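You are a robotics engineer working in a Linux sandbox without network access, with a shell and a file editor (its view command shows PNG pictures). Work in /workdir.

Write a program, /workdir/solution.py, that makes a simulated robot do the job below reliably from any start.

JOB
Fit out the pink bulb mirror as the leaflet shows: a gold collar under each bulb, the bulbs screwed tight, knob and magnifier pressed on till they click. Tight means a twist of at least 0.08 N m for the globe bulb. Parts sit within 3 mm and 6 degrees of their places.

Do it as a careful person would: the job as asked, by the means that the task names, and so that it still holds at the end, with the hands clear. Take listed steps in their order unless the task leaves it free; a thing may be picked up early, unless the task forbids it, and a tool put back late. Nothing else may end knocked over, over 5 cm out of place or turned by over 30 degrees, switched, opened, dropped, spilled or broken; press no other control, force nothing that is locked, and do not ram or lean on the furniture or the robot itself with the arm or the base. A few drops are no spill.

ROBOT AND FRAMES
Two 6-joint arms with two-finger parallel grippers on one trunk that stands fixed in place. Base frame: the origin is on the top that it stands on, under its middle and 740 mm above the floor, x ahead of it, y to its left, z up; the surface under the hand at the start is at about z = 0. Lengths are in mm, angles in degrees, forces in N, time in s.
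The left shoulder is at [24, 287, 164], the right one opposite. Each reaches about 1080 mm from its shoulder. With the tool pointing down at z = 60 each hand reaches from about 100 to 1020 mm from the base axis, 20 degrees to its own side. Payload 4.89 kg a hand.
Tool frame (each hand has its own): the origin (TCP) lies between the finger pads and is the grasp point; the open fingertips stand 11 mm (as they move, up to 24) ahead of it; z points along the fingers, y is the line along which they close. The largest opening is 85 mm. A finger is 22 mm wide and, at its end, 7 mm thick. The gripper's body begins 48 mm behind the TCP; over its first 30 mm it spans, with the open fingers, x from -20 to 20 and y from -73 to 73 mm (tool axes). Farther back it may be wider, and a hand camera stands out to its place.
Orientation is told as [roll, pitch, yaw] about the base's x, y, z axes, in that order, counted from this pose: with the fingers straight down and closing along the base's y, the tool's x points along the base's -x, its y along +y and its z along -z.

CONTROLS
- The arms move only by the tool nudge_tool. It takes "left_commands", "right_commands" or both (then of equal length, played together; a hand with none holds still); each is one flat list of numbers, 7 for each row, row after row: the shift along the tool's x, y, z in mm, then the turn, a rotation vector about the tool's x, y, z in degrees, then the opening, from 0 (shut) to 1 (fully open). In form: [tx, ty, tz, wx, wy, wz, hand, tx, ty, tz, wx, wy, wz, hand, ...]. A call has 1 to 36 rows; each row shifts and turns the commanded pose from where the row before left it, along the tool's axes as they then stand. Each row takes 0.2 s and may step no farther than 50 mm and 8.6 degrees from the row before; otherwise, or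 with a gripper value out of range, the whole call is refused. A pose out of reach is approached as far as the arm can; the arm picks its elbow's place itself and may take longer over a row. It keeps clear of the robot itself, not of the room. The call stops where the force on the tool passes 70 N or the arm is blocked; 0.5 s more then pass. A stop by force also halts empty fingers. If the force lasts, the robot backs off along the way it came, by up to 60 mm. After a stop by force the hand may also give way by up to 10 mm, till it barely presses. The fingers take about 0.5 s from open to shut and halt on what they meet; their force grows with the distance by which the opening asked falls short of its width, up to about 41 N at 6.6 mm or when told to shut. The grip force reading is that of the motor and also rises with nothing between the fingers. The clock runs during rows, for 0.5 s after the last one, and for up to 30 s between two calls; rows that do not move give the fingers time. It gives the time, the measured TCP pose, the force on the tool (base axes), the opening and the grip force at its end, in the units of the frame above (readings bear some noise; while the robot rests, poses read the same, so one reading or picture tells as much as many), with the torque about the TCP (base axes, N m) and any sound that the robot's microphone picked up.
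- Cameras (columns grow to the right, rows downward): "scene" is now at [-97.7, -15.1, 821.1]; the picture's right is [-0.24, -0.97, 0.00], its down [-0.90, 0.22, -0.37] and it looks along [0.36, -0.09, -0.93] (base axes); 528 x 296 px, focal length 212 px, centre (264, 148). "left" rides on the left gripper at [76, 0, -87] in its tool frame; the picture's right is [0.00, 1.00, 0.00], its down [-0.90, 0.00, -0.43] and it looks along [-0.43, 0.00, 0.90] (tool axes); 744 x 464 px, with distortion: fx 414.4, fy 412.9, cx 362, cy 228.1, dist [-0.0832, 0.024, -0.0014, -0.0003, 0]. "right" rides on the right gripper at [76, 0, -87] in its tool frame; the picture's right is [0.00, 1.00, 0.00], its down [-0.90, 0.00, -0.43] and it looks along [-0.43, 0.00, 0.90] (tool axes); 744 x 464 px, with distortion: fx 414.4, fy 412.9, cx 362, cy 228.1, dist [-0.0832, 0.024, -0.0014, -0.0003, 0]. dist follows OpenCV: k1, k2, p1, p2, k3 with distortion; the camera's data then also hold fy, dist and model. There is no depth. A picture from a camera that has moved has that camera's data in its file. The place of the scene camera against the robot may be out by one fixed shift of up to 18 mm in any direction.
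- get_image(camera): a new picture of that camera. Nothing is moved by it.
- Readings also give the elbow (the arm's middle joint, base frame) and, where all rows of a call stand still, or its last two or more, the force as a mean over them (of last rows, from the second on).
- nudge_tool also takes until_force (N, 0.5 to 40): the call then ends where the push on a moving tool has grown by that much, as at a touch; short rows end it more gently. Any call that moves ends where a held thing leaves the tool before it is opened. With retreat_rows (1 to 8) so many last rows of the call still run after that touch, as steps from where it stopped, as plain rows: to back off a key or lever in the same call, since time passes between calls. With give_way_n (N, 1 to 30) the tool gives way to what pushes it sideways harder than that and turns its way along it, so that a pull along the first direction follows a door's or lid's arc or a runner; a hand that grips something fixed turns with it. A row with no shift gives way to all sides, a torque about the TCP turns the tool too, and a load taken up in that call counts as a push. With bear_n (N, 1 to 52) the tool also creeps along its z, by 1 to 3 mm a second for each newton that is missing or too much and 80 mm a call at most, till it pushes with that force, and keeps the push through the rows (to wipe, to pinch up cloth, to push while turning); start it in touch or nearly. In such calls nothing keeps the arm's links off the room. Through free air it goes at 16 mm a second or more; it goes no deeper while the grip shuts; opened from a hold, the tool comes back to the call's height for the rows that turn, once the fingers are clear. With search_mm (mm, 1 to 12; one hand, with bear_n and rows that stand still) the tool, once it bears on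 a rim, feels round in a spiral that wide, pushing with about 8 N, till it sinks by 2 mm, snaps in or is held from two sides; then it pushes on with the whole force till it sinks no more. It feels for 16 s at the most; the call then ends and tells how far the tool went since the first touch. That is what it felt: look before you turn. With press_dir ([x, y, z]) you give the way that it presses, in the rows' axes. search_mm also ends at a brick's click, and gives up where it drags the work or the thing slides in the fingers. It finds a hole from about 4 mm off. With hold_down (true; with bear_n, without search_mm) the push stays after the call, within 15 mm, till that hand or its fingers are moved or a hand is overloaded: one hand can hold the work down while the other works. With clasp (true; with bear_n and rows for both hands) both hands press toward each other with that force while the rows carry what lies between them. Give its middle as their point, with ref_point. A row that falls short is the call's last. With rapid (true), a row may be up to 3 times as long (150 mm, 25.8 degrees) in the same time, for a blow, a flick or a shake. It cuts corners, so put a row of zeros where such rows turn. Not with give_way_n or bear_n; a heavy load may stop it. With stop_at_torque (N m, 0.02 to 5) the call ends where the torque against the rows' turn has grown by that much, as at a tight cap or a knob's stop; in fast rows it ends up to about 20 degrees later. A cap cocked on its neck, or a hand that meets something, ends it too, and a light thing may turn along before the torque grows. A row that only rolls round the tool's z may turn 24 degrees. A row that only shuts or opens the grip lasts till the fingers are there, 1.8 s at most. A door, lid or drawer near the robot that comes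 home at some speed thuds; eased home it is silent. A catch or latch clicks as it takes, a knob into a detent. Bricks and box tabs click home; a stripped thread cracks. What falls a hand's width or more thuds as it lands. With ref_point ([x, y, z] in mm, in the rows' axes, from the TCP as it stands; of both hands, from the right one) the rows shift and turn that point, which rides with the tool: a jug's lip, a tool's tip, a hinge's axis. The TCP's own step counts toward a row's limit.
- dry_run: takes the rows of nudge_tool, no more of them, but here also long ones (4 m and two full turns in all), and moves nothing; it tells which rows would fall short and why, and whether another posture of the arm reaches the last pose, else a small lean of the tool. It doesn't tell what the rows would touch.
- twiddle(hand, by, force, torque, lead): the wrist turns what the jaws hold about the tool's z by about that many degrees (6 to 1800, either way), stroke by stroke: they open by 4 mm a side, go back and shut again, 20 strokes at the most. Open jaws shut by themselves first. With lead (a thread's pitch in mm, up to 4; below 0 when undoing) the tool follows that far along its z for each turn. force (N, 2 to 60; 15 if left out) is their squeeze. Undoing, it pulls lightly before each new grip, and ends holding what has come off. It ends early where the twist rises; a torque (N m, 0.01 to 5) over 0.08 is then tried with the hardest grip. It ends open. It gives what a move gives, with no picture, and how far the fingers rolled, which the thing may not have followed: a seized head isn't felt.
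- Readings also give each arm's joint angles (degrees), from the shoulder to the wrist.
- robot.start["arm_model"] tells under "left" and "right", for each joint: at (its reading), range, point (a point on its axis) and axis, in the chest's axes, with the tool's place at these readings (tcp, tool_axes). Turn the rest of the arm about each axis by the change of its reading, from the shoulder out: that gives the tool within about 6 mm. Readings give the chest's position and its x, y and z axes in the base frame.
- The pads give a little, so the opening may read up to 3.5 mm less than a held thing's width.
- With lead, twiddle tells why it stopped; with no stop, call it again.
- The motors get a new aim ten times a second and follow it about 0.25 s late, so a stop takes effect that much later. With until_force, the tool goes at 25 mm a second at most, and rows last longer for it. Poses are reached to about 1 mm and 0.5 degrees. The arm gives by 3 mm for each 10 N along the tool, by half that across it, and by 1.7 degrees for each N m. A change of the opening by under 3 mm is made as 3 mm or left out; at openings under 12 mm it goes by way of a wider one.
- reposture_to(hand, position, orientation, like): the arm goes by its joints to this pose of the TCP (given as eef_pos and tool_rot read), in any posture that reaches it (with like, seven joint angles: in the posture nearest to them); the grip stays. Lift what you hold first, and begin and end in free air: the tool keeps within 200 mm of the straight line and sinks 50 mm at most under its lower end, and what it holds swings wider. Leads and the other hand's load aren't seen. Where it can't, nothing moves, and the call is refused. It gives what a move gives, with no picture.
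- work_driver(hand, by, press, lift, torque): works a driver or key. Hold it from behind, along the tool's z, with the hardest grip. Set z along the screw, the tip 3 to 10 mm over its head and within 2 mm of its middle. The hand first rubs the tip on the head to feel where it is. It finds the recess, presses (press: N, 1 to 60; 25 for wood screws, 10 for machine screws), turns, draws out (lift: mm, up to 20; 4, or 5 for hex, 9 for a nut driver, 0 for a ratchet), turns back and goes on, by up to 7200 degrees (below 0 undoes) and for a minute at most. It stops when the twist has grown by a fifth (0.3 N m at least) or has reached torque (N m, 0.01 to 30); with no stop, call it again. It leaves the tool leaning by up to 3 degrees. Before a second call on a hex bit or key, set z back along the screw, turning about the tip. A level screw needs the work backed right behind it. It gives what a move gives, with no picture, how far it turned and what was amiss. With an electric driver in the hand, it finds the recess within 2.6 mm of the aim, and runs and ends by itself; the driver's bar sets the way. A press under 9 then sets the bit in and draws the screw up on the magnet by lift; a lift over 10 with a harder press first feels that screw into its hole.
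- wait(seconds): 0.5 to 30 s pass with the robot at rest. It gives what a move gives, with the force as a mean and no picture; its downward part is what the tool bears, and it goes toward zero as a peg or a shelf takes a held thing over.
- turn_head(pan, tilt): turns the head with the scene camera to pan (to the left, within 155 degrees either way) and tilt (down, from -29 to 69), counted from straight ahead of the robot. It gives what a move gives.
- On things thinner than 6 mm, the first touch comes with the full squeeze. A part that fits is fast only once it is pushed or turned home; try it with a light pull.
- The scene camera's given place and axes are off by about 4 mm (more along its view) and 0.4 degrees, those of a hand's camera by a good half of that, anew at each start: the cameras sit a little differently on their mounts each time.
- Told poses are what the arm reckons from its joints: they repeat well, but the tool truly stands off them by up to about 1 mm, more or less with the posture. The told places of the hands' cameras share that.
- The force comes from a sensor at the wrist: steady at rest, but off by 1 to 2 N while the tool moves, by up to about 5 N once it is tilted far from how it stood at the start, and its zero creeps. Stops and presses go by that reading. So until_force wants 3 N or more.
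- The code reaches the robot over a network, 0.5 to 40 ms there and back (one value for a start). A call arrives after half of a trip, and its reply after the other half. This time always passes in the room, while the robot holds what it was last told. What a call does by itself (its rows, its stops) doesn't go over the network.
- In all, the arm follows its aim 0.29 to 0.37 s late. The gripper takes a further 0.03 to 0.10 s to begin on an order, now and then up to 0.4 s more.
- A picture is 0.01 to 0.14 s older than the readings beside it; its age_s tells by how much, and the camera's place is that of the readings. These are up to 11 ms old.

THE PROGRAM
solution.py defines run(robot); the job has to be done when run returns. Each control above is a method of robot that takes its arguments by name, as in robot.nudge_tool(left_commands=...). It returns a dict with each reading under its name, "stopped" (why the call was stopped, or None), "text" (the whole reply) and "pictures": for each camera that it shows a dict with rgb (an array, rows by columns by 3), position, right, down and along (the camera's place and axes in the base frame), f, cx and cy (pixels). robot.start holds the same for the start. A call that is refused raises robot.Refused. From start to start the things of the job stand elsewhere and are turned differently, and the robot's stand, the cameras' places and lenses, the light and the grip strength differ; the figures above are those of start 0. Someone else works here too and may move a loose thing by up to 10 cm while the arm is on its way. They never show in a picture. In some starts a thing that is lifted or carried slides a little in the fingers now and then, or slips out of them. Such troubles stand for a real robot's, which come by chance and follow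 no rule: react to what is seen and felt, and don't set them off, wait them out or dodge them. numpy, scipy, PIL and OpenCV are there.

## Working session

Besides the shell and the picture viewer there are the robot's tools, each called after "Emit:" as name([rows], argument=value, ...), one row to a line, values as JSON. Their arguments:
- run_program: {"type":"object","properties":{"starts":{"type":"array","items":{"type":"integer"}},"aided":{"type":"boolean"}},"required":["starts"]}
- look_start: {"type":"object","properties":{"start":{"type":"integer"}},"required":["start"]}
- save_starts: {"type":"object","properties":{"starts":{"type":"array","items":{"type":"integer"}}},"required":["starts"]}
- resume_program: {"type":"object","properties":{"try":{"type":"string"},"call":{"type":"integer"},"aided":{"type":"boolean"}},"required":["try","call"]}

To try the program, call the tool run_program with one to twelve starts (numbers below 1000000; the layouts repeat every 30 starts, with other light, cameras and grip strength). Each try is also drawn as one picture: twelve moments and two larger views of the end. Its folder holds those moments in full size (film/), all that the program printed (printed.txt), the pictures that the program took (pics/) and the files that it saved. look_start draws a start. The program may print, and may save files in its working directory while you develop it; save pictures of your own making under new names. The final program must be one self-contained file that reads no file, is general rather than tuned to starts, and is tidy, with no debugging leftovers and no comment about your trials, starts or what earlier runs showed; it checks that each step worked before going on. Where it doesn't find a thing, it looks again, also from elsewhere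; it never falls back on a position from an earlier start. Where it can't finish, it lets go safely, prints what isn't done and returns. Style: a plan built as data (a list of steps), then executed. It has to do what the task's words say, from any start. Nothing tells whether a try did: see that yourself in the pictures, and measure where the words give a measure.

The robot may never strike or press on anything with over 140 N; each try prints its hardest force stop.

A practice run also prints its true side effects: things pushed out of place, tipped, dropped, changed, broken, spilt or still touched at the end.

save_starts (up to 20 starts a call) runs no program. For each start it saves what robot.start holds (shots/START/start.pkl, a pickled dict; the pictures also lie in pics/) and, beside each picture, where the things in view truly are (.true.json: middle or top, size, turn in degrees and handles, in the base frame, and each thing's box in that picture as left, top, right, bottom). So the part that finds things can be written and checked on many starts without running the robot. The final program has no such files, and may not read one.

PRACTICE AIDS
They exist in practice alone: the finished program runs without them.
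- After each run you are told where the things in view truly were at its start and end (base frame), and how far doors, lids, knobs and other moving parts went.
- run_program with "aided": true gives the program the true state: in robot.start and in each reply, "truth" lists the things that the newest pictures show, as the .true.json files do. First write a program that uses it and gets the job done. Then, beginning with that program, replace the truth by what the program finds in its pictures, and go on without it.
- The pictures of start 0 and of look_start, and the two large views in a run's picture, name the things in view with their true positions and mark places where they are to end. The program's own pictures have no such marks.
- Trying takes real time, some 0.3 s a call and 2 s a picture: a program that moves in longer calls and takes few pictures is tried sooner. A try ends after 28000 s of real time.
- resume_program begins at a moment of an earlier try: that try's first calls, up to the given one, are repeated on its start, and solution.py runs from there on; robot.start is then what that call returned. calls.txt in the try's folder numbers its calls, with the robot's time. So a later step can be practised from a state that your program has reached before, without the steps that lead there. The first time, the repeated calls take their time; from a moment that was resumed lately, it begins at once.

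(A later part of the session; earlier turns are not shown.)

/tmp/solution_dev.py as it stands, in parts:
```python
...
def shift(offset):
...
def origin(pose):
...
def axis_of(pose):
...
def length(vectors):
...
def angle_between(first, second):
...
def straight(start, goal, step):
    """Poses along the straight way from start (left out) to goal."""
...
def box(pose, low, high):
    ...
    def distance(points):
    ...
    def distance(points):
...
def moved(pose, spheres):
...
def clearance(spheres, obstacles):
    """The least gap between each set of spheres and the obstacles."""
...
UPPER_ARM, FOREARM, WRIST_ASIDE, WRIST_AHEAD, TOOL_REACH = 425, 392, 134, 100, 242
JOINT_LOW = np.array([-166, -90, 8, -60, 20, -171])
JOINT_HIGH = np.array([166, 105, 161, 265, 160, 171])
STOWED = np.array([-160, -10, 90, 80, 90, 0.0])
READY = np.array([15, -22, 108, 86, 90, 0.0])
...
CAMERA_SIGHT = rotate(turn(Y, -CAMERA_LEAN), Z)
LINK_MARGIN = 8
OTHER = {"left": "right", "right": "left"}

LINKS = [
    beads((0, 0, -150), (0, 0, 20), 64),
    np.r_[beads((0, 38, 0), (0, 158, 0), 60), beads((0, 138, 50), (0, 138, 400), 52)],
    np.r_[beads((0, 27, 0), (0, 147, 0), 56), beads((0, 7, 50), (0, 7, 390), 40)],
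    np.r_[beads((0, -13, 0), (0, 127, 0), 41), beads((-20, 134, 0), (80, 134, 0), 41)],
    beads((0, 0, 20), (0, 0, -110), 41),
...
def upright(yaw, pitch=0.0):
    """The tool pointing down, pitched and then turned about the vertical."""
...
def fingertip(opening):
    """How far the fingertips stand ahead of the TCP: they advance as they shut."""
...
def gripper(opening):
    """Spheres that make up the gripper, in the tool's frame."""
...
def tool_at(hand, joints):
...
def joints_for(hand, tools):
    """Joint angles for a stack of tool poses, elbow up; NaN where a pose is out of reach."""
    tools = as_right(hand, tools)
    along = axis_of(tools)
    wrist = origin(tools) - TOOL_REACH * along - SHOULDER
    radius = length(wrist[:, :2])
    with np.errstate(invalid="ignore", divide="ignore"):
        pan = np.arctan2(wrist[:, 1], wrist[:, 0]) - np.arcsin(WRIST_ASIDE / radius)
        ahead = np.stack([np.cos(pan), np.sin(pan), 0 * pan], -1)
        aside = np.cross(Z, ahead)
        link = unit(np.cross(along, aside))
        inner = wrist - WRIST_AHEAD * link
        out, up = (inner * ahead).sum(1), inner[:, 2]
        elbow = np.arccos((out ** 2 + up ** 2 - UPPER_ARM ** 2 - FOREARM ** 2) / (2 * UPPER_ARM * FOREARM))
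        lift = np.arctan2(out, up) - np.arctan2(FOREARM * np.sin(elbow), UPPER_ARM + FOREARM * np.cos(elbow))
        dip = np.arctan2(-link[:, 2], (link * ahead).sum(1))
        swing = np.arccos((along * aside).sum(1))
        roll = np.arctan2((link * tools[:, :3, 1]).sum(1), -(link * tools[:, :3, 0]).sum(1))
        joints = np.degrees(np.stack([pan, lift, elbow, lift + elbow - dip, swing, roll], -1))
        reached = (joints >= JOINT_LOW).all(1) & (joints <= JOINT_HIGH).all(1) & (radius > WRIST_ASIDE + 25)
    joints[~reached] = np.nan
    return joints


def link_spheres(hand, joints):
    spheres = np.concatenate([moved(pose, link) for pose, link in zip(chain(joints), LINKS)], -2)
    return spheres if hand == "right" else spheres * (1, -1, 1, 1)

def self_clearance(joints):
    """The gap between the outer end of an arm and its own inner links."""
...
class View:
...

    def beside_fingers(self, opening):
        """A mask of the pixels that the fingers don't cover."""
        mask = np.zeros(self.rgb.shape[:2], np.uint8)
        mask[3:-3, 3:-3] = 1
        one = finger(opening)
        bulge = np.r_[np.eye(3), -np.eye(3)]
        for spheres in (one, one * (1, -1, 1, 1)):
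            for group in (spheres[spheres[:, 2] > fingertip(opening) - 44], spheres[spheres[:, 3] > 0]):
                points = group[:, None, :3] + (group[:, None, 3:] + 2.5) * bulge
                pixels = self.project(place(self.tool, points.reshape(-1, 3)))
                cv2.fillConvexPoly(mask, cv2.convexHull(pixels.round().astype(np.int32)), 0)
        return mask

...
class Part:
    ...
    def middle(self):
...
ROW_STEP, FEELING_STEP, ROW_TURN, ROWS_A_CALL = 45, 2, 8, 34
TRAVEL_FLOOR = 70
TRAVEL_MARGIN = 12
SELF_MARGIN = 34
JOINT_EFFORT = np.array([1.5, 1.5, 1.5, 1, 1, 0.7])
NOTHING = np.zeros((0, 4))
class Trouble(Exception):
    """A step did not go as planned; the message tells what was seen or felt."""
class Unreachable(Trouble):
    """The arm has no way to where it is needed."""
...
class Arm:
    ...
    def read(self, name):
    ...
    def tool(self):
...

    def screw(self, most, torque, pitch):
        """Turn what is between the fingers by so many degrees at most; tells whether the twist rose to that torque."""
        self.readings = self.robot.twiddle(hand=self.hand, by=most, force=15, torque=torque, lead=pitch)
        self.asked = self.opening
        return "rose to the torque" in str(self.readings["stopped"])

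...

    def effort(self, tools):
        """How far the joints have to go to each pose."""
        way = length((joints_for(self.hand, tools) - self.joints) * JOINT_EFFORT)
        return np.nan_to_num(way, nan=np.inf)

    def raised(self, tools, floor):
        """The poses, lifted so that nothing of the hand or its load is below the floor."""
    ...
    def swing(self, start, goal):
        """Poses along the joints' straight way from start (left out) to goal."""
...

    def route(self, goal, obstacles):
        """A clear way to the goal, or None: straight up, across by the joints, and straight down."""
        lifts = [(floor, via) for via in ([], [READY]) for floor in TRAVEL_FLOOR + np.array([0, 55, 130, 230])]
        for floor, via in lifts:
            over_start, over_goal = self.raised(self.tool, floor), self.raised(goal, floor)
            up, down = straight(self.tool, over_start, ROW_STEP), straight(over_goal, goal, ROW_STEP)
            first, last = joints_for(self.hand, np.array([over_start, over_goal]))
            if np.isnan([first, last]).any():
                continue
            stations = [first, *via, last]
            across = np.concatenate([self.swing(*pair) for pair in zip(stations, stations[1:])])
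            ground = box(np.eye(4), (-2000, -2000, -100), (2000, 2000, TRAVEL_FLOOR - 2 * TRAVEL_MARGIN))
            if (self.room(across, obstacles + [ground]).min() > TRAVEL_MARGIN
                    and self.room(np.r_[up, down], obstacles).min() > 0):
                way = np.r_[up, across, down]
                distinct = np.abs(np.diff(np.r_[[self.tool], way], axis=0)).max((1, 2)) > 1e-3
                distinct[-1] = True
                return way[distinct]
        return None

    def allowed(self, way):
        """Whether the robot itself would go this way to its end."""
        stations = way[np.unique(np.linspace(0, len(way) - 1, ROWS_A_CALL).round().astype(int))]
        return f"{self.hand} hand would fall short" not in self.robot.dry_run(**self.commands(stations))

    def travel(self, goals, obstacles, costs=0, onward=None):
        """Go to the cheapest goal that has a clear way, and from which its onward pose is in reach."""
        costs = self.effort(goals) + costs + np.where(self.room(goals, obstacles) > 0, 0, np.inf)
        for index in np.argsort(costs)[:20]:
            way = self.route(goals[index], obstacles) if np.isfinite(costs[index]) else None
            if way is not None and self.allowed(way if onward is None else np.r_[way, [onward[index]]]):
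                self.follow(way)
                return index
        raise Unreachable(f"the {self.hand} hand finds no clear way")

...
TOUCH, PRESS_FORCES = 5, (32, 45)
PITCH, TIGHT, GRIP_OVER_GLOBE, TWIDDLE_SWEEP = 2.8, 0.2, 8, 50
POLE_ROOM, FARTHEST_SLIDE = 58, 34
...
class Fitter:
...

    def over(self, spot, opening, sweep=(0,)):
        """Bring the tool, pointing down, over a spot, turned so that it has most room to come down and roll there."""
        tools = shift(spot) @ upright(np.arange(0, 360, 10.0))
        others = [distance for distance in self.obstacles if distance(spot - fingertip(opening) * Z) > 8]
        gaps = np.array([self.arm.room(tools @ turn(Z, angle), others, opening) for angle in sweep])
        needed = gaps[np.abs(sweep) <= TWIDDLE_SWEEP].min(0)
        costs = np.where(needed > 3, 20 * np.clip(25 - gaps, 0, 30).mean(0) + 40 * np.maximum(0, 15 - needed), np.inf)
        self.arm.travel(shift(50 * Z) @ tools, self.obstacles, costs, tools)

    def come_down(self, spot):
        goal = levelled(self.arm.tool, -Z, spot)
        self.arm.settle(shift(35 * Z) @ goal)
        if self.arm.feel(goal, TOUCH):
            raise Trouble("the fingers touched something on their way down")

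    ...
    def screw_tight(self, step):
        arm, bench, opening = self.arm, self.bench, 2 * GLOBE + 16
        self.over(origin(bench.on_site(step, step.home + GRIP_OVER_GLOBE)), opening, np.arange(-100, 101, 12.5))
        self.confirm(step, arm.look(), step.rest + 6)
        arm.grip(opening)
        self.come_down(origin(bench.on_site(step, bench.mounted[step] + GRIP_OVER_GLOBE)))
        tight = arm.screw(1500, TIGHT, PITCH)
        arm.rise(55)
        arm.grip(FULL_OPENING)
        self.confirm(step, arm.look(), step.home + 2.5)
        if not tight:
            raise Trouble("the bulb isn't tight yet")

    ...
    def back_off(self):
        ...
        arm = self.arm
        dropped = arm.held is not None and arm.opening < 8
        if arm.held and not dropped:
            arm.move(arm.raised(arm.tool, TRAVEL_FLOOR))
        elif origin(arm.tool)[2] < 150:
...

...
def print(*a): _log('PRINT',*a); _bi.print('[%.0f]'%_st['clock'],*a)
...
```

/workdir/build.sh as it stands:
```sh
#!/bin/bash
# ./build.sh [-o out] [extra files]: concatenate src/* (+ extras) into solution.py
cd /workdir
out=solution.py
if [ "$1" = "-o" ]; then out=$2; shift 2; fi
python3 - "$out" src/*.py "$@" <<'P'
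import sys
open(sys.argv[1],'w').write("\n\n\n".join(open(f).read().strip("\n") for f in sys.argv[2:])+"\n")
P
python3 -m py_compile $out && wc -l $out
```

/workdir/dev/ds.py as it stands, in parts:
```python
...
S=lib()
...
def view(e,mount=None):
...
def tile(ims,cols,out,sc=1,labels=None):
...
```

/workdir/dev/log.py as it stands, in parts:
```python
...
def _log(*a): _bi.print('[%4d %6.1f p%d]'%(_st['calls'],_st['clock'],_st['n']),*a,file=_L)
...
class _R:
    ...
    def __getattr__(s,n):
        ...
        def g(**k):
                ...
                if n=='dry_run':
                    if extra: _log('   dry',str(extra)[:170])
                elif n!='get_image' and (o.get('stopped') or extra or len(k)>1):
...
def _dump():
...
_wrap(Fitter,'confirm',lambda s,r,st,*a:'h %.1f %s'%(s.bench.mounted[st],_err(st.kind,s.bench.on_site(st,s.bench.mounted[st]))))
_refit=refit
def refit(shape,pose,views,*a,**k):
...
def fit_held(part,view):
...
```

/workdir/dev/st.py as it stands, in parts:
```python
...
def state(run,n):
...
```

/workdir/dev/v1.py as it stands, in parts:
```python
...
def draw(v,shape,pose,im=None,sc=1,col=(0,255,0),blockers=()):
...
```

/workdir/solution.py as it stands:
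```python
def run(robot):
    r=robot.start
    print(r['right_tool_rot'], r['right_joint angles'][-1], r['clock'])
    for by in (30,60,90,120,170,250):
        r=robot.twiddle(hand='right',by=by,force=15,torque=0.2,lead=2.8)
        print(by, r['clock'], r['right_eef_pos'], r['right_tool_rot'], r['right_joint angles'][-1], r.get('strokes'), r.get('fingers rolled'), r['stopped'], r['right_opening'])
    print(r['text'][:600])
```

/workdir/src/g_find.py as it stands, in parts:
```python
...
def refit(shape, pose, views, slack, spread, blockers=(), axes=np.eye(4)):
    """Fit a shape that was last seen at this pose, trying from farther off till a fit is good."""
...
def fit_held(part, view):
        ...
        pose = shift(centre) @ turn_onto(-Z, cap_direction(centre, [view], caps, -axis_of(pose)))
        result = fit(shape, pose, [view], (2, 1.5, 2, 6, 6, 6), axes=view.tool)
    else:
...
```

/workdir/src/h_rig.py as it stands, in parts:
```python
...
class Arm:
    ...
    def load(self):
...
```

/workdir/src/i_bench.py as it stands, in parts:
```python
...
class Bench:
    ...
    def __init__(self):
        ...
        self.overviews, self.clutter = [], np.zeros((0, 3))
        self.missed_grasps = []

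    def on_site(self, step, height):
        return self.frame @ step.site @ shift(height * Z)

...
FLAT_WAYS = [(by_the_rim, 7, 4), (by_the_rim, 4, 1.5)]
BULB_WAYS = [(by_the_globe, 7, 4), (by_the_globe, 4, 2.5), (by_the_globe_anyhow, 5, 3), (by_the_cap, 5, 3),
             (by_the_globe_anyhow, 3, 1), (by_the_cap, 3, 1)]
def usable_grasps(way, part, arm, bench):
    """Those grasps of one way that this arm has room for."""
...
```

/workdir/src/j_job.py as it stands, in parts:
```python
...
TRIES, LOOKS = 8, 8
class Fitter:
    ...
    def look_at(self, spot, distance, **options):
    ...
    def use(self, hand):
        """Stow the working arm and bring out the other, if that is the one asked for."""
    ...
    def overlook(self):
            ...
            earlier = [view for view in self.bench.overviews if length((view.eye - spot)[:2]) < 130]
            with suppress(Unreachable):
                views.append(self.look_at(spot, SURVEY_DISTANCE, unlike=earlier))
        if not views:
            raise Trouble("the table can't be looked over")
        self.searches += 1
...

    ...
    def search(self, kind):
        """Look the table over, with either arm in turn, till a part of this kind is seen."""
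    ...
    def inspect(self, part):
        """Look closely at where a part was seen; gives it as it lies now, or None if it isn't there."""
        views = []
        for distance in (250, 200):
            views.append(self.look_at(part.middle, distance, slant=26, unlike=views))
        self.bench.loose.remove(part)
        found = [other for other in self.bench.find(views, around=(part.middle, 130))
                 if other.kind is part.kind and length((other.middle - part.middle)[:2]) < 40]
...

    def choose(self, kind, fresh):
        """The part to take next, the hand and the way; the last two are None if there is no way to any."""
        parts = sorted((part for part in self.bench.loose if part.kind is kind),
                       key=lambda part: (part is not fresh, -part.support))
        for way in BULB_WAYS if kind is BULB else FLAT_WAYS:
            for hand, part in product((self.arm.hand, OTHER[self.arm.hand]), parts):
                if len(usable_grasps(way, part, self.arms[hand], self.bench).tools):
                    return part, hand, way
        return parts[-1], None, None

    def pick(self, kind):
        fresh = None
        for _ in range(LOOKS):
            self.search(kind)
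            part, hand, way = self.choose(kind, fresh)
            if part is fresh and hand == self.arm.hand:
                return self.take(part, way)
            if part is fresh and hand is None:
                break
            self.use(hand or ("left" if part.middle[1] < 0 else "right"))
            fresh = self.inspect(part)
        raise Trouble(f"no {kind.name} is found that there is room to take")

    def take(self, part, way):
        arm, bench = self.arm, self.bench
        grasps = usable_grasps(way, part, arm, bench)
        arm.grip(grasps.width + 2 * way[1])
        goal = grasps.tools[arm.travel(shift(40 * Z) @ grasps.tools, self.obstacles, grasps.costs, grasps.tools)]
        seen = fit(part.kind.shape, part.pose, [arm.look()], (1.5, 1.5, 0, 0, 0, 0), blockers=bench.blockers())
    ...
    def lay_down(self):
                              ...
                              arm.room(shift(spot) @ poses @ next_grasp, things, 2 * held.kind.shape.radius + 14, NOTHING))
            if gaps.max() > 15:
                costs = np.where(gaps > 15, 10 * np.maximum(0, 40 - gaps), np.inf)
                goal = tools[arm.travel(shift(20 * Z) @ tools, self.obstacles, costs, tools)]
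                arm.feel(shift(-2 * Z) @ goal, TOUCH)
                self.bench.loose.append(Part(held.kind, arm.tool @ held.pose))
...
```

Emit:
resume_program(try="015_start0", call=344, aided=true)

```text
start 0: the program ran to its end; ended at 604 s after 6 calls; force stops 0; side effects: none; picture: runs/016_start0/film.png
truly, at the start (base frame, mm): mirror frame middle [280.0, -25.0, 26.0], turned -90.0 degrees; bulb collar middle [247.0, 295.0, 7.0], turned -74.0 degrees; bulb collar middle [133.0, 314.0, 7.0], turned 39.0 degrees; bulb collar middle [497.0, 220.0, 7.0], turned 104.0 degrees; bulb collar middle [87.0, 147.0, 7.0], turned -29.0 degrees; bulb collar middle [243.0, 187.0, 7.0], turned -36.0 degrees; globe bulb middle [87.0, -187.0, 17.0], turned 41.0 degrees; globe bulb middle [267.0, -320.0, 17.0], turned -162.0 degrees; globe bulb middle [324.0, -225.0, 17.0], turned -35.0 degrees; globe bulb middle [322.0, -399.0, 17.0], turned 40.0 degrees; dimmer knob middle [330.0, 266.0, 10.0], turned 37.0 degrees; round magnifier middle [399.0, 226.0, 7.0], turned -79.0 degrees; mirror leaflet middle [562.0, -48.0, 133.0], turned -90.0 degrees; bulb rack middle [305.0, -270.0, 15.0], turned -90.0 degrees; grommet cover middle [367.0, 425.0, 7.0], turned -90.0 degrees
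truly, at the end (base frame, mm): mirror frame middle [280.0, -25.0, 26.0], turned -90.0 degrees; bulb collar middle [341.0, -143.0, 35.0], turned 145.0 degrees; bulb collar middle [236.0, 93.0, 35.0], turned 39.0 degrees; bulb collar middle [382.0, -25.0, 35.0], turned 84.0 degrees; bulb collar middle [236.0, -143.0, 35.0], turned -9.0 degrees; bulb collar middle [341.0, 93.0, 35.0], turned -56.0 degrees; globe bulb middle [227.0, -411.0, 17.0], turned -13.0 degrees; globe bulb middle [87.0, -187.0, 17.0], turned 41.0 degrees; globe bulb middle [267.0, -320.0, 17.0], turned -162.0 degrees; globe bulb middle [324.0, -225.0, 17.0], turned -35.0 degrees; globe bulb middle [382.0, -25.0, 71.0], turned -31.0 degrees; dimmer knob middle [176.0, -87.0, 41.0], turned -13.0 degrees; round magnifier middle [178.0, 30.0, 38.0], turned -111.0 degrees; mirror leaflet middle [562.0, -48.0, 133.0], turned -90.0 degrees; bulb rack middle [305.0, -270.0, 15.0], turned -90.0 degrees
[-0.2, 0.1, 99.9] -64.4 514.7
30 520.6 [382.4, -25.3, 101.5] [-0.1, 0.1, 70.1] -34.6 1 30.0 None 64.0
60 527.5 [382.1, -24.9, 101.5] [-0.1, 0.1, 10.2] 25.4 1 60.0 None 64.0
90 535.6 [382.4, -24.3, 101.2] [-0.1, -0.1, -80.0] 115.6 2 90.0 None 64.0
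120 551.8 [382.5, -24.8, 101.0] [0.0, -0.3, -79.7] 115.4 2 120.0 None 64.0
170 576.4 [382.7, -25.6, 100.3] [0.1, -0.4, -69.8] 105.5 3 170.0 None 64.0
250 604.3 [382.4, -24.8, 99.5] [-1.2, -0.3, 40.2] -4.1 3 250.0 None 64.0
clock: 604.3
left_eef_pos: [-281.1, 685.9, 410.9]
left_tool_rot: [0.1, -0.1, 160.3]
left_contact_force: [0.9, -0.2, 0.7]
left_mean force: [0.48, -0.11, 0.78]
left_wrist_torque: [0.04, 0.13, 0.0]
left_opening: 85.1
left_grip_force: 0.1
left_joint angles: [-160.1, -10.2, 0.0, 89.8, 79.8, 90.1, 0.3]
left_elbow: [133.0, 400.9, 582.1]
right_eef_pos: [382.4, -24.8, 99.5]
right_tool_rot: [-1.2, -0.3, 40.2]
right_contact_force: [-0.1, -0.9, 0.0]
right_mean force: [-0.08, -0.7, 0.14]
right_wrist_torque: [0.11, -0.02, -0.01]
right_opening: 64.0
right_grip_force: 0.1
right_joint angles: [36.2, 11.2, 0.0,
```

```bash
cd /workdir && cp /tmp/solution_dev.py solution.py
python3 - <<'E'
import re
p='src/b_arm.py'; s=open(p).read()
s=s.replace('''        joints = np.degrees(np.stack([pan, lift, elbow, lift + elbow - dip, swing, roll], -1))
        reached = (joints >= JOINT_LOW).all(1) & (joints <= JOINT_HIGH).all(1) & (radius > WRIST_ASIDE + 25)
    joints[~reached] = np.nan
    return joints
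''','''        joints = np.degrees(np.stack([pan, lift, elbow, lift + elbow - dip, swing, roll], -1))
    joints[np.isnan(joints).any(1) | (radius < WRIST_ASIDE + 15)] = np.nan
    return joints


def joint_room(joints):
    """How far the joints are from the ends of their ranges, with a degree counted as 3 mm."""
    return 3 * np.minimum(joints - JOINT_LOW, JOINT_HIGH - joints).min(1)
''')
s=s.replace('''JOINT_LOW = np.array([-166, -90, 8, -60, 20, -171])
JOINT_HIGH = np.array([166, 105, 161, 265, 160, 171])''','''JOINT_LOW = np.array([-168, -92, 6, -62, 18, -173])
JOINT_HIGH = np.array([168, 108, 163, 268, 162, 173])''')
s=s.replace("LINK_MARGIN = 8\n","")
open(p,'w').write(s)

p='src/h_rig.py'; s=open(p).read()
s=s.replace('''TRAVEL_FLOOR = 70
TRAVEL_MARGIN = 12
SELF_MARGIN = 34
''','''TRAVEL_FLOORS = (40, 70, 125, 200, 300)
TRAVEL_MARGIN, LINK_MARGIN, SELF_MARGIN = 12, 8, 34
GROUND = box(np.eye(4), (-2000, -2000, -100), (2000, 2000, 46))
HUBS = [READY + change for change in ((0, 0, 0, 0, 0, 0), (-35, 15, -10, 5, 0, 0), (35, 15, -10, 5, 0, 0), (0, 25, -10, 15, 0, 0))]
''')
a=s.index('    def screw('); b=s.index('    def effort(')
s=s[:a]+'''    def screw(self, torque, pitch):
        """Turn what is between the fingers; tells whether the twist rose to that torque."""
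        for _ in range(3):
            self.readings = self.robot.twiddle(hand=self.hand, by=1500, force=15, torque=torque, lead=pitch)
            self.asked = self.opening
            if self.readings["stopped"]:
                break
        return "rose to the torque" in str(self.readings["stopped"])

    def room(self, tools, obstacles, opening=None, load=None):
        """At each pose, the least gap of the arm to the obstacles, to itself and to the ends of its ranges."""
        joints = joints_for(self.hand, tools)
        spheres = np.r_[gripper(self.opening if opening is None else opening), self.load if load is None else load]
        gaps = np.nan_to_num(joint_room(joints), nan=-np.inf)
        able = gaps > -20
        if able.any():
            links = link_spheres(self.hand, joints[able])[:, len(LINKS[0]):]
            gaps[able] = np.min([gaps[able], self_clearance(joints[able]) - SELF_MARGIN, clearance(links, obstacles) - LINK_MARGIN,
                                 clearance(moved(tools[able], spheres), obstacles)], 0)
        return gaps

'''+s[b:]
a=s.index('    def route('); b=s.index('    def allowed(')
s=s[:a]+'''    def lifts(self, tool, obstacles):
        """The ways straight up from a pose, to various heights, on which the room doesn't run out."""
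        tops = np.unique([self.raised(tool, floor) for floor in TRAVEL_FLOORS], axis=0)
        ways = [np.r_[[tool], straight(tool, top, ROW_STEP)] for top in tops]
        gaps = [self.room(way, obstacles) for way in ways]
        return [way for way, gap in zip(ways, gaps) if gap.min() > min(0, gap[0] - 2)]

    def is_clear(self, way, obstacles):
        """Whether there is room all along a way; near its ends it may be as tight as they are."""
        gaps, gained = self.room(way, obstacles), 2 * np.arange(len(way)) - 2
        return (gaps > np.minimum(TRAVEL_MARGIN, np.minimum(gaps[0] + gained, gaps[-1] + gained[::-1]))).all()

    def route(self, goal, obstacles):
        """A clear way to the goal, or None: straight up, across by the joints, and straight down."""
        options, aloft = [], obstacles + [GROUND]
        for up, down in product(self.lifts(self.tool, obstacles), self.lifts(goal, obstacles)):
            tops = np.array([up[-1], down[-1]])
            first, last = joints_for(self.hand, tops)
            cost = 40 * np.maximum(0, TRAVEL_MARGIN - self.room(tops, aloft)).sum() + 10 * (len(up) + len(down))
            for vias in [[]] + [[np.r_[hub[:5], (first[5] + last[5]) / 2]] for hub in HUBS]:
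                stations = np.array([first, *vias, last])
                options.append((cost + length(np.diff(stations, axis=0) * JOINT_EFFORT).sum(), up, stations, down))
        for _, up, stations, down in sorted(options, key=lambda option: option[0])[:50]:
            across = np.concatenate([up[-1:]] + [self.swing(*pair) for pair in zip(stations, stations[1:])])
            if self.is_clear(across, aloft):
                way = np.r_[up, across, down[::-1]]
                return way[1:][np.r_[np.abs(np.diff(way[:-1], axis=0)).max((1, 2)) > 1e-3, True]]
        return None

'''+s[b:]
s=s.replace('''        costs = self.effort(goals) + costs + np.where(self.room(goals, obstacles) > 0, 0, np.inf)
''','''        gaps = self.room(goals, obstacles)
        costs = costs + self.effort(goals) + np.where(gaps > 1, 20 * np.maximum(0, TRAVEL_MARGIN - gaps), np.inf)
''')
open(p,'w').write(s)

p='src/j_job.py'; s=open(p).read()
s=s.replace("arm.raised(arm.tool, TRAVEL_FLOOR)","arm.raised(arm.tool, 70)")
s=s.replace("PITCH, TIGHT, GRIP_OVER_GLOBE, TWIDDLE_SWEEP = 2.8, 0.2, 8, 50","PITCH, TIGHT, GRIP_OVER_GLOBE = 2.8, 0.2, 8")
a=s.index('    def over('); b=s.index('    def come_down(')
s=s[:a]+'''    def over(self, spot, opening):
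        """Bring the tool, pointing down, over a spot, turned so that it has most room to come down there."""
        tools = shift(spot) @ upright(np.arange(0, 360, 10.0))
        others = [distance for distance in self.obstacles if distance(spot - fingertip(opening) * Z) > 8]
        gaps = self.arm.room(tools, others, opening)
        self.arm.travel(shift(50 * Z) @ tools, self.obstacles, np.where(gaps > 3, 30 * np.maximum(0, 25 - gaps), np.inf), tools)

'''+s[b:]
s=s.replace(", opening, np.arange(-100, 101, 12.5))",", opening)").replace("arm.screw(1500, TIGHT, PITCH)","arm.screw(TIGHT, PITCH)")
open(p,'w').write(s)
E
cd dev && cat > d1.py <<'E'
from st import *
import time
for run,n,up in (('015_start0',116,0),('015_start12',86,0),('015_start23',24,0),('015_start5',51,0)):
    f,e=state(run,n); a=f.arm
    print(run,a.tool[:3,3],S.axis_of(a.tool),'joints',a.joints)
    for goal in (S.tool_at(a.hand,S.READY), S.shift((131,10,150))@S.upright(0,0), S.shift((300,-300,60))@S.upright(90,20)):
        t=time.time(); w=a.route(goal,f.obstacles)
        print('  ',a.room(goal[None],f.obstacles),None if w is None else (len(w), a.room(w,f.obstacles).round()[:12]),'%.1fs'%(time.time()-t))
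E
OMP_NUM_THREADS=1 python3 d1.py
```

```text
015_start0 [ 215.2 -415.4   71. ] [-0.38 -0.05 -0.92] joints [ 64.32  58.94  42.27  94.16  68.65 -97.78]
   [48.35] (24, array([34., 44., 44., 44., 44., 45., 45., 45., 45., 46., 46., 46.])) 0.1s
   [39.99] (23, array([34., 39., 44., 44., 44., 45., 45., 45., 45., 46., 46., 46.])) 0.1s
   [7.38] (34, array([34., 33., 33., 35., 36., 39., 42., 41., 40., 39., 38., 39.])) 0.3s
015_start12 [141.  202.9  71.7] [-0.44 -0.16 -0.88] joints [ 12.69 -27.69 150.72  98.93  75.64  34.32]
   [48.35] (9, array([31., 46., 47., 47., 48., 48., 49., 48., 48.])) 0.1s
   [39.99] (8, array([23., 34., 47., 47., 48., 48., 40., 40.])) 0.1s
   [8.26] (18, array([27., 45., 45., 45., 45., 45., 45., 46., 46., 43., 32., 38.])) 0.2s
015_start23 [350.8 143.4 145.1] [-0.01 -0.   -1.  ] joints [  23.82   -8.02  128.17  119.7    89.63 -171.38]
   [48.35] (24, array([27., 48., 48., 48., 48., 48., 48., 48., 48., 48., 48., 48.])) 0.1s
   [39.99] (26, array([33., 48., 48., 48., 48., 48., 48., 48., 48., 48., 48., 48.])) 0.1s
   [4.83] (37, array([32., 48., 48., 48., 48., 48., 48., 48., 48., 48., 48., 48.])) 0.2s
015_start5 [ 316.3 -433.8  164.1] [ 0.   -0.01 -1.  ] joints [ 64.59  69.71   6.43  76.61  89.81 -10.41]
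   [48.35] (23, array([15., 29., 43., 48., 48., 48., 48., 48., 48., 48., 48., 48.])) 0.1s
   [39.99] (18, array([22., 43., 48., 48., 48., 48., 48., 48., 48., 48., 48., 48.])) 0.1s
   [16.24] (22, array([13., 25., 37., 48., 48., 48., 48., 48., 48., 48., 47., 47.])) 0.1s
```

```bash
cd /workdir && python3 - <<'E'
p='src/h_rig.py'; s=open(p).read()
s=s.replace('''                way = np.r_[up, across, down[::-1]]
                return way[1:][np.r_[np.abs(np.diff(way[:-1], axis=0)).max((1, 2)) > 1e-3, True]]
''','''                return np.r_[up[1:], across, down[::-1]]
''')
open(p,'w').write(s)
E
cat dev/v1.py; ls shots/0 shots/0/pics; python3 - <<'E'
import json,glob
for f in sorted(glob.glob('/workdir/shots/23/pics/*.true.json')):
    d=json.load(open(f)); print(f,len(d))
for t in d[:3]: print(t)
E
```

```text
from ds import *
import time
def truth_pose(d,name):
    t=[t for t in d['truth'] if t['name']==name][0]
    return S.shift([*t['centre'][:2],0])@S.turn(S.Z,t['yaw'])
def draw(v,shape,pose,im=None,sc=1,col=(0,255,0),blockers=()):
    if im is None:
        im=v.raw.copy(); im[v.clear==0]=im[v.clear==0]//2+np.uint8([0,0,100]); im=cv2.resize(im,None,fx=sc,fy=sc,interpolation=cv2.INTER_CUBIC)
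    p,_=shape.seen(pose,v,blockers)
    if len(p):
        for q in v.project(S.place(pose,p)): cv2.circle(im,(int((q[0]+.5)*sc),int((q[1]+.5)*sc)),1 if sc>1 else 0,col,-1)
    return im
if __name__=='__main__':
  mounts={}
  for s in STARTS:
    d=load(s); F=truth_pose(d,'mirror frame')
    for h in('right','left'):
        vs=[view(e) for e in d['data'] if e['hand']==h and e['tag'] in('frame','survey0')]
        t=time.time()
        f=S.fit(S.FRAME,F,vs,(5,5,0,0,0,3),(10,8,6,4,3,2,1.5,1.5),mount_slack=(5,5,5,.5,.5,.5))
        m=S.inverse(vs[0].told)@vs[0].camera; mounts[s,h]=m
        print(s,h,S.origin(f.pose)[:2]-S.origin(F)[:2],'%.2f'%S.turn_vector(S.inverse(F)@f.pose)[2],'sup %.2f'%f.support,S.origin(m),S.turn_vector(m),'%.1fs'%(time.time()-t))
        mounts[s,h,'frame']=f.pose
        if s==0 and h=='left': tile([draw(v,S.FRAME,f.pose,sc=2) for v in vs[1:3]],1,'view/a.png')
  pickle.dump(mounts,open('dev/mounts.pkl','wb'))
shots/0:
pics
start.pkl

shots/0/pics:
000_left.json
000_left.png
000_left.true.json
000_right.json
000_right.png
000_right.true.json
000_scene.json
000_scene.png
000_scene.true.json
/workdir/shots/23/pics/000_left.true.json 2
/workdir/shots/23/pics/000_right.true.json 2
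/workdir/shots/23/pics/000_scene.true.json 2Traceback (most recent call last):
  File "<stdin>", line 4, in <module>
KeyError: slice(None, 3, None)
```

```bash
cd /workdir && python3 - <<'E'
p='src/j_job.py'; s=open(p).read()
s=s.replace('''        for distance in (250, 200):
            views.append(self.look_at(part.middle, distance, slant=26, unlike=views))
        self.bench.loose.remove(part)
''','''        for distance in (250, 200, 320):
            with suppress(Unreachable):
                views += [self.look_at(part.middle, distance, slant=26, unlike=views)] if len(views) < 2 else []
        if not views:
            raise Unreachable(f"the {self.arm.hand} hand gets no look at the {part.kind.name}")
        self.bench.loose.remove(part)
''')
a=s.index('    def choose('); b=s.index('    def take(')
s=s[:a]+'''    def choose(self, kind, fresh):
        """The part to take next, the hand and the way; the last two are None if there is no way to any."""
        parts = sorted((part for part in self.bench.loose if part.kind is kind),
                       key=lambda part: (part is not fresh, -part.support))
        options = product(BULB_WAYS if kind is BULB else FLAT_WAYS, (self.arm.hand, OTHER[self.arm.hand]), parts)
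        for way, hand, part in sorted(options, key=lambda option: self.bench.setbacks_at(*option[1:]) // 2):
            if len(usable_grasps(way, part, self.arms[hand], self.bench).tools):
                return part, hand, way
        return parts[-1], None, None

    def pick(self, kind):
        fresh = None
        for _ in range(LOOKS):
            self.search(kind)
            part, hand, way = self.choose(kind, fresh)
            if part is fresh and hand is None:
                break
            try:
                if part is fresh and hand == self.arm.hand:
                    return self.take(part, way)
                self.use(hand or ("left" if part.middle[1] > 0 else "right"))
                fresh = self.inspect(part)
            except Trouble:
                self.bench.setbacks.append((self.arm.hand, part.middle))
                raise
        raise Trouble(f"no {kind.name} is found that there is room to take")

'''+s[b:]
s=s.replace('''            if gaps.max() > 15:
                costs = np.where(gaps > 15, 10 * np.maximum(0, 40 - gaps), np.inf)
                goal = tools[arm.travel(shift(20 * Z) @ tools, self.obstacles, costs, tools)]
''','''            with suppress(Unreachable):
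                costs = np.where(gaps > 15, 10 * np.maximum(0, 40 - gaps), np.inf)
                goal = tools[arm.travel(shift(20 * Z) @ tools, self.obstacles, costs, tools)]
''')
open(p,'w').write(s)
p='src/i_bench.py'; s=open(p).read()
s=s.replace("self.missed_grasps = []","self.setbacks, self.missed_grasps = [], []")
s=s.replace('''    def on_site(self''','''    def setbacks_at(self, hand, part):
        """How often this hand has failed to take a part from there."""
        return sum(other == hand and length(spot - part.middle) < 20 for other, spot in self.setbacks)

    def on_site(self''')
open(p,'w').write(s)
p='dev/log.py'; s=open(p).read()
s=s.replace('''                    if extra: _log('   dry',str(extra)[:170])''','''                    if h+' hand would fall short' in o: _log('   dry',str(o[h+' hand would fall short'])[:170])''')
s=s.replace('''_refit=refit''','''_tr=Arm.travel
def _travel(self,goals,obstacles,costs=0,onward=None):
    try: return _tr(self,goals,obstacles,costs,onward)
    except Unreachable:
        if np.isfinite(costs).any():
            _st['u']=_st.get('u',0)+1; _log('   unreachable u%d'%_st['u'])
            _pk.dump(dict(hand=self.hand,tool=self.tool,opening=self.opening,mount=self.mount,held=self.held and (self.held.kind.name,self.held.pose),bench=_dump(),goals=goals,costs=costs),open('u%03d.pkl'%_st['u'],'wb'))
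        raise
Arm.travel=_travel
_refit=refit''')
open(p,'w').write(s)
E
cd dev; cat > d2.py <<'E'
from st import *
from v1 import draw
f,e=state('015_start12',83); v=view(e,e['mount'])
h=S.fit_held(f.arm.held,v); print(h.support)
tile([draw(v,S.BULB.shape,v.tool@h.pose,sc=2)],1,'/workdir/view/a.png')
E
OMP_NUM_THREADS=1 python3 d2.py
```

```text
0.4277256898744154
```

View /workdir/view/a.png

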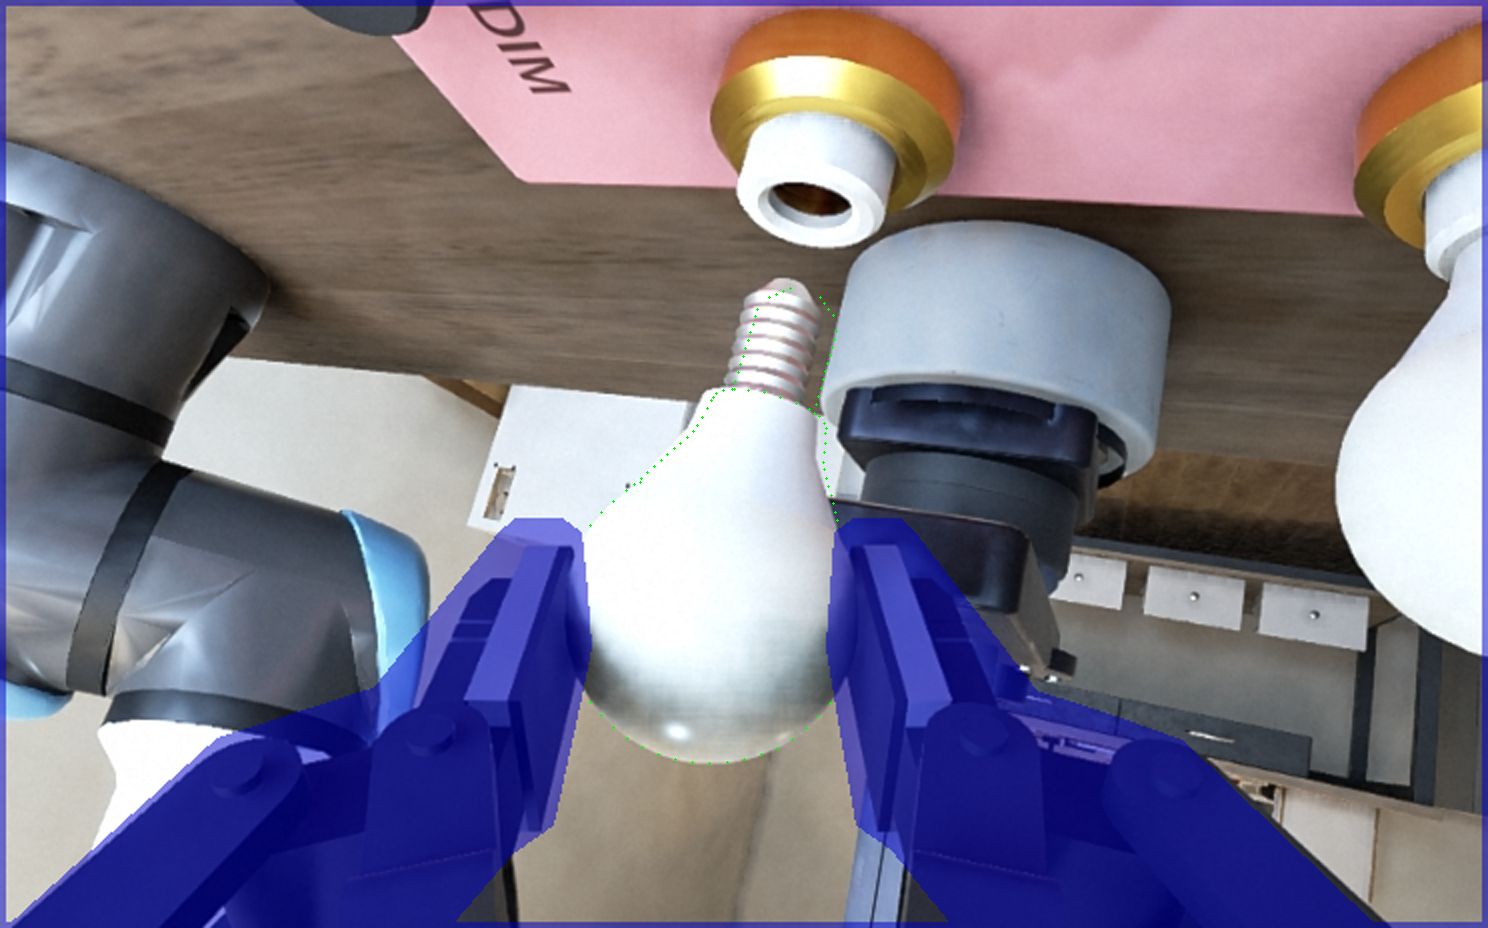

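```bash
cd /workdir && python3 - <<'E'
p='src/g_find.py'; s=open(p).read()
s=s.replace('''        result = fit(shape, pose, [view], (2, 1.5, 2, 6, 6, 6), axes=view.tool)''','''        result = refit(shape, pose, [view], (1.5, 1.5, 1.5, 6, 6, 0), (0, 0, 0, 6, 6, 0), axes=pose)''')
open(p,'w').write(s)
E
cd dev; cat > d2.py <<'E'
from st import *
from v1 import draw
ims=[]
for p in sorted(glob.glob('/workdir/runs/015_start*/v*.pkl')):
    e=pickle.load(open(p,'rb'))
    if not e['held'] or e['held'][0]!='bulb': continue
    f,e=state(p.split('/')[-2],int(p[-7:-4])); v=view(e,e['mount'])
    h=S.fit_held(f.arm.held,v); print(p[-22:],'%.2f'%h.support,S.origin(h.pose),'%.1f'%S.angle_between(S.axis_of(h.pose),S.axis_of(f.arm.held.pose)))
    ims.append(draw(v,S.BULB.shape,v.tool@h.pose,sc=2)[150:800,450:1000])
tile(ims,4,'/workdir/view/a.png',0.7)
E
OMP_NUM_THREADS=1 python3 d2.py
```

```text
ns/015_start0/v065.pkl 0.69 [-0.92 -0.77 11.  ] 0.2
ns/015_start0/v066.pkl 0.71 [-1.01 -1.15 11.1 ] 0.6
ns/015_start0/v070.pkl 0.79 [-0.29 -0.27  9.93] 1.8
ns/015_start0/v076.pkl 0.82 [-2.29  0.15 10.89] 0.3
ns/015_start0/v077.pkl 0.85 [-1.89  0.26 11.22] 0.1
ns/015_start0/v081.pkl 0.76 [0.71 0.51 7.86] 4.4
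ns/015_start0/v090.pkl 0.77 [ 1.44 -1.19 10.74] 1.8
ns/015_start0/v099.pkl 0.83 [ 1.22 -0.9  11.19] 0.3
ns/015_start0/v100.pkl 0.82 [ 1.22 -0.88 11.33] 0.2
s/015_start12/v058.pkl 0.83 [ 0.29 -0.2  10.52] 1.6
s/015_start12/v066.pkl 0.82 [ 0.52  0.47 10.85] 1.7
s/015_start12/v074.pkl 0.72 [ 0.29  0.78 10.99] 0.2
s/015_start12/v082.pkl 0.70 [ 0.16  0.34 17.29] 0.2
s/015_start12/v083.pkl 0.75 [ 0.08  0.57 17.18] 0.2
```

View /workdir/view/a.png

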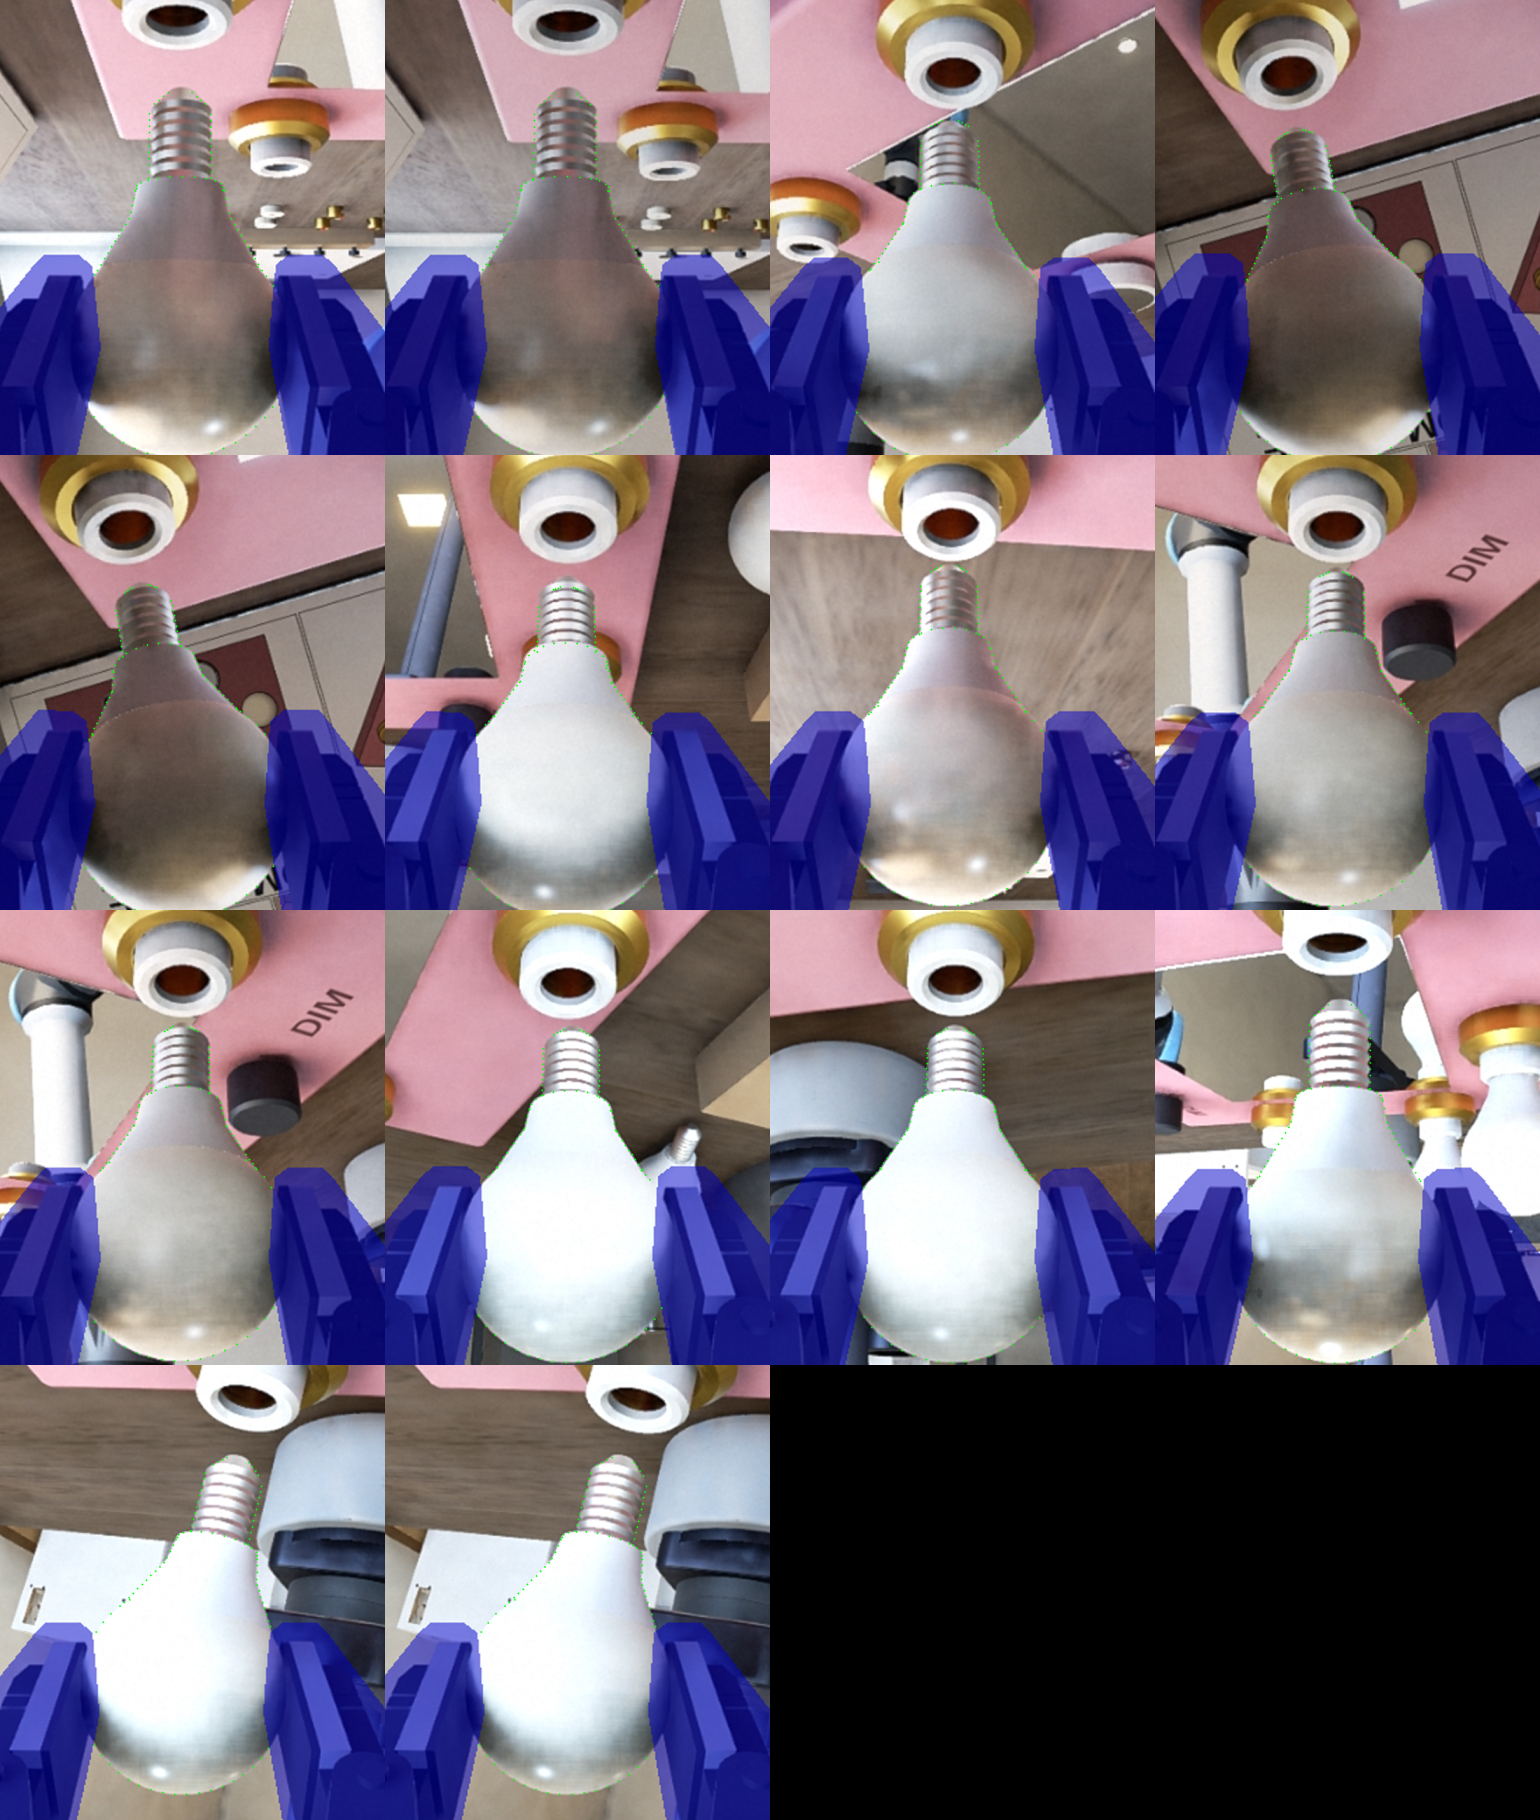

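```bash
cd /workdir && ./build.sh dev/log.py
```

```text
1742 solution.py
```

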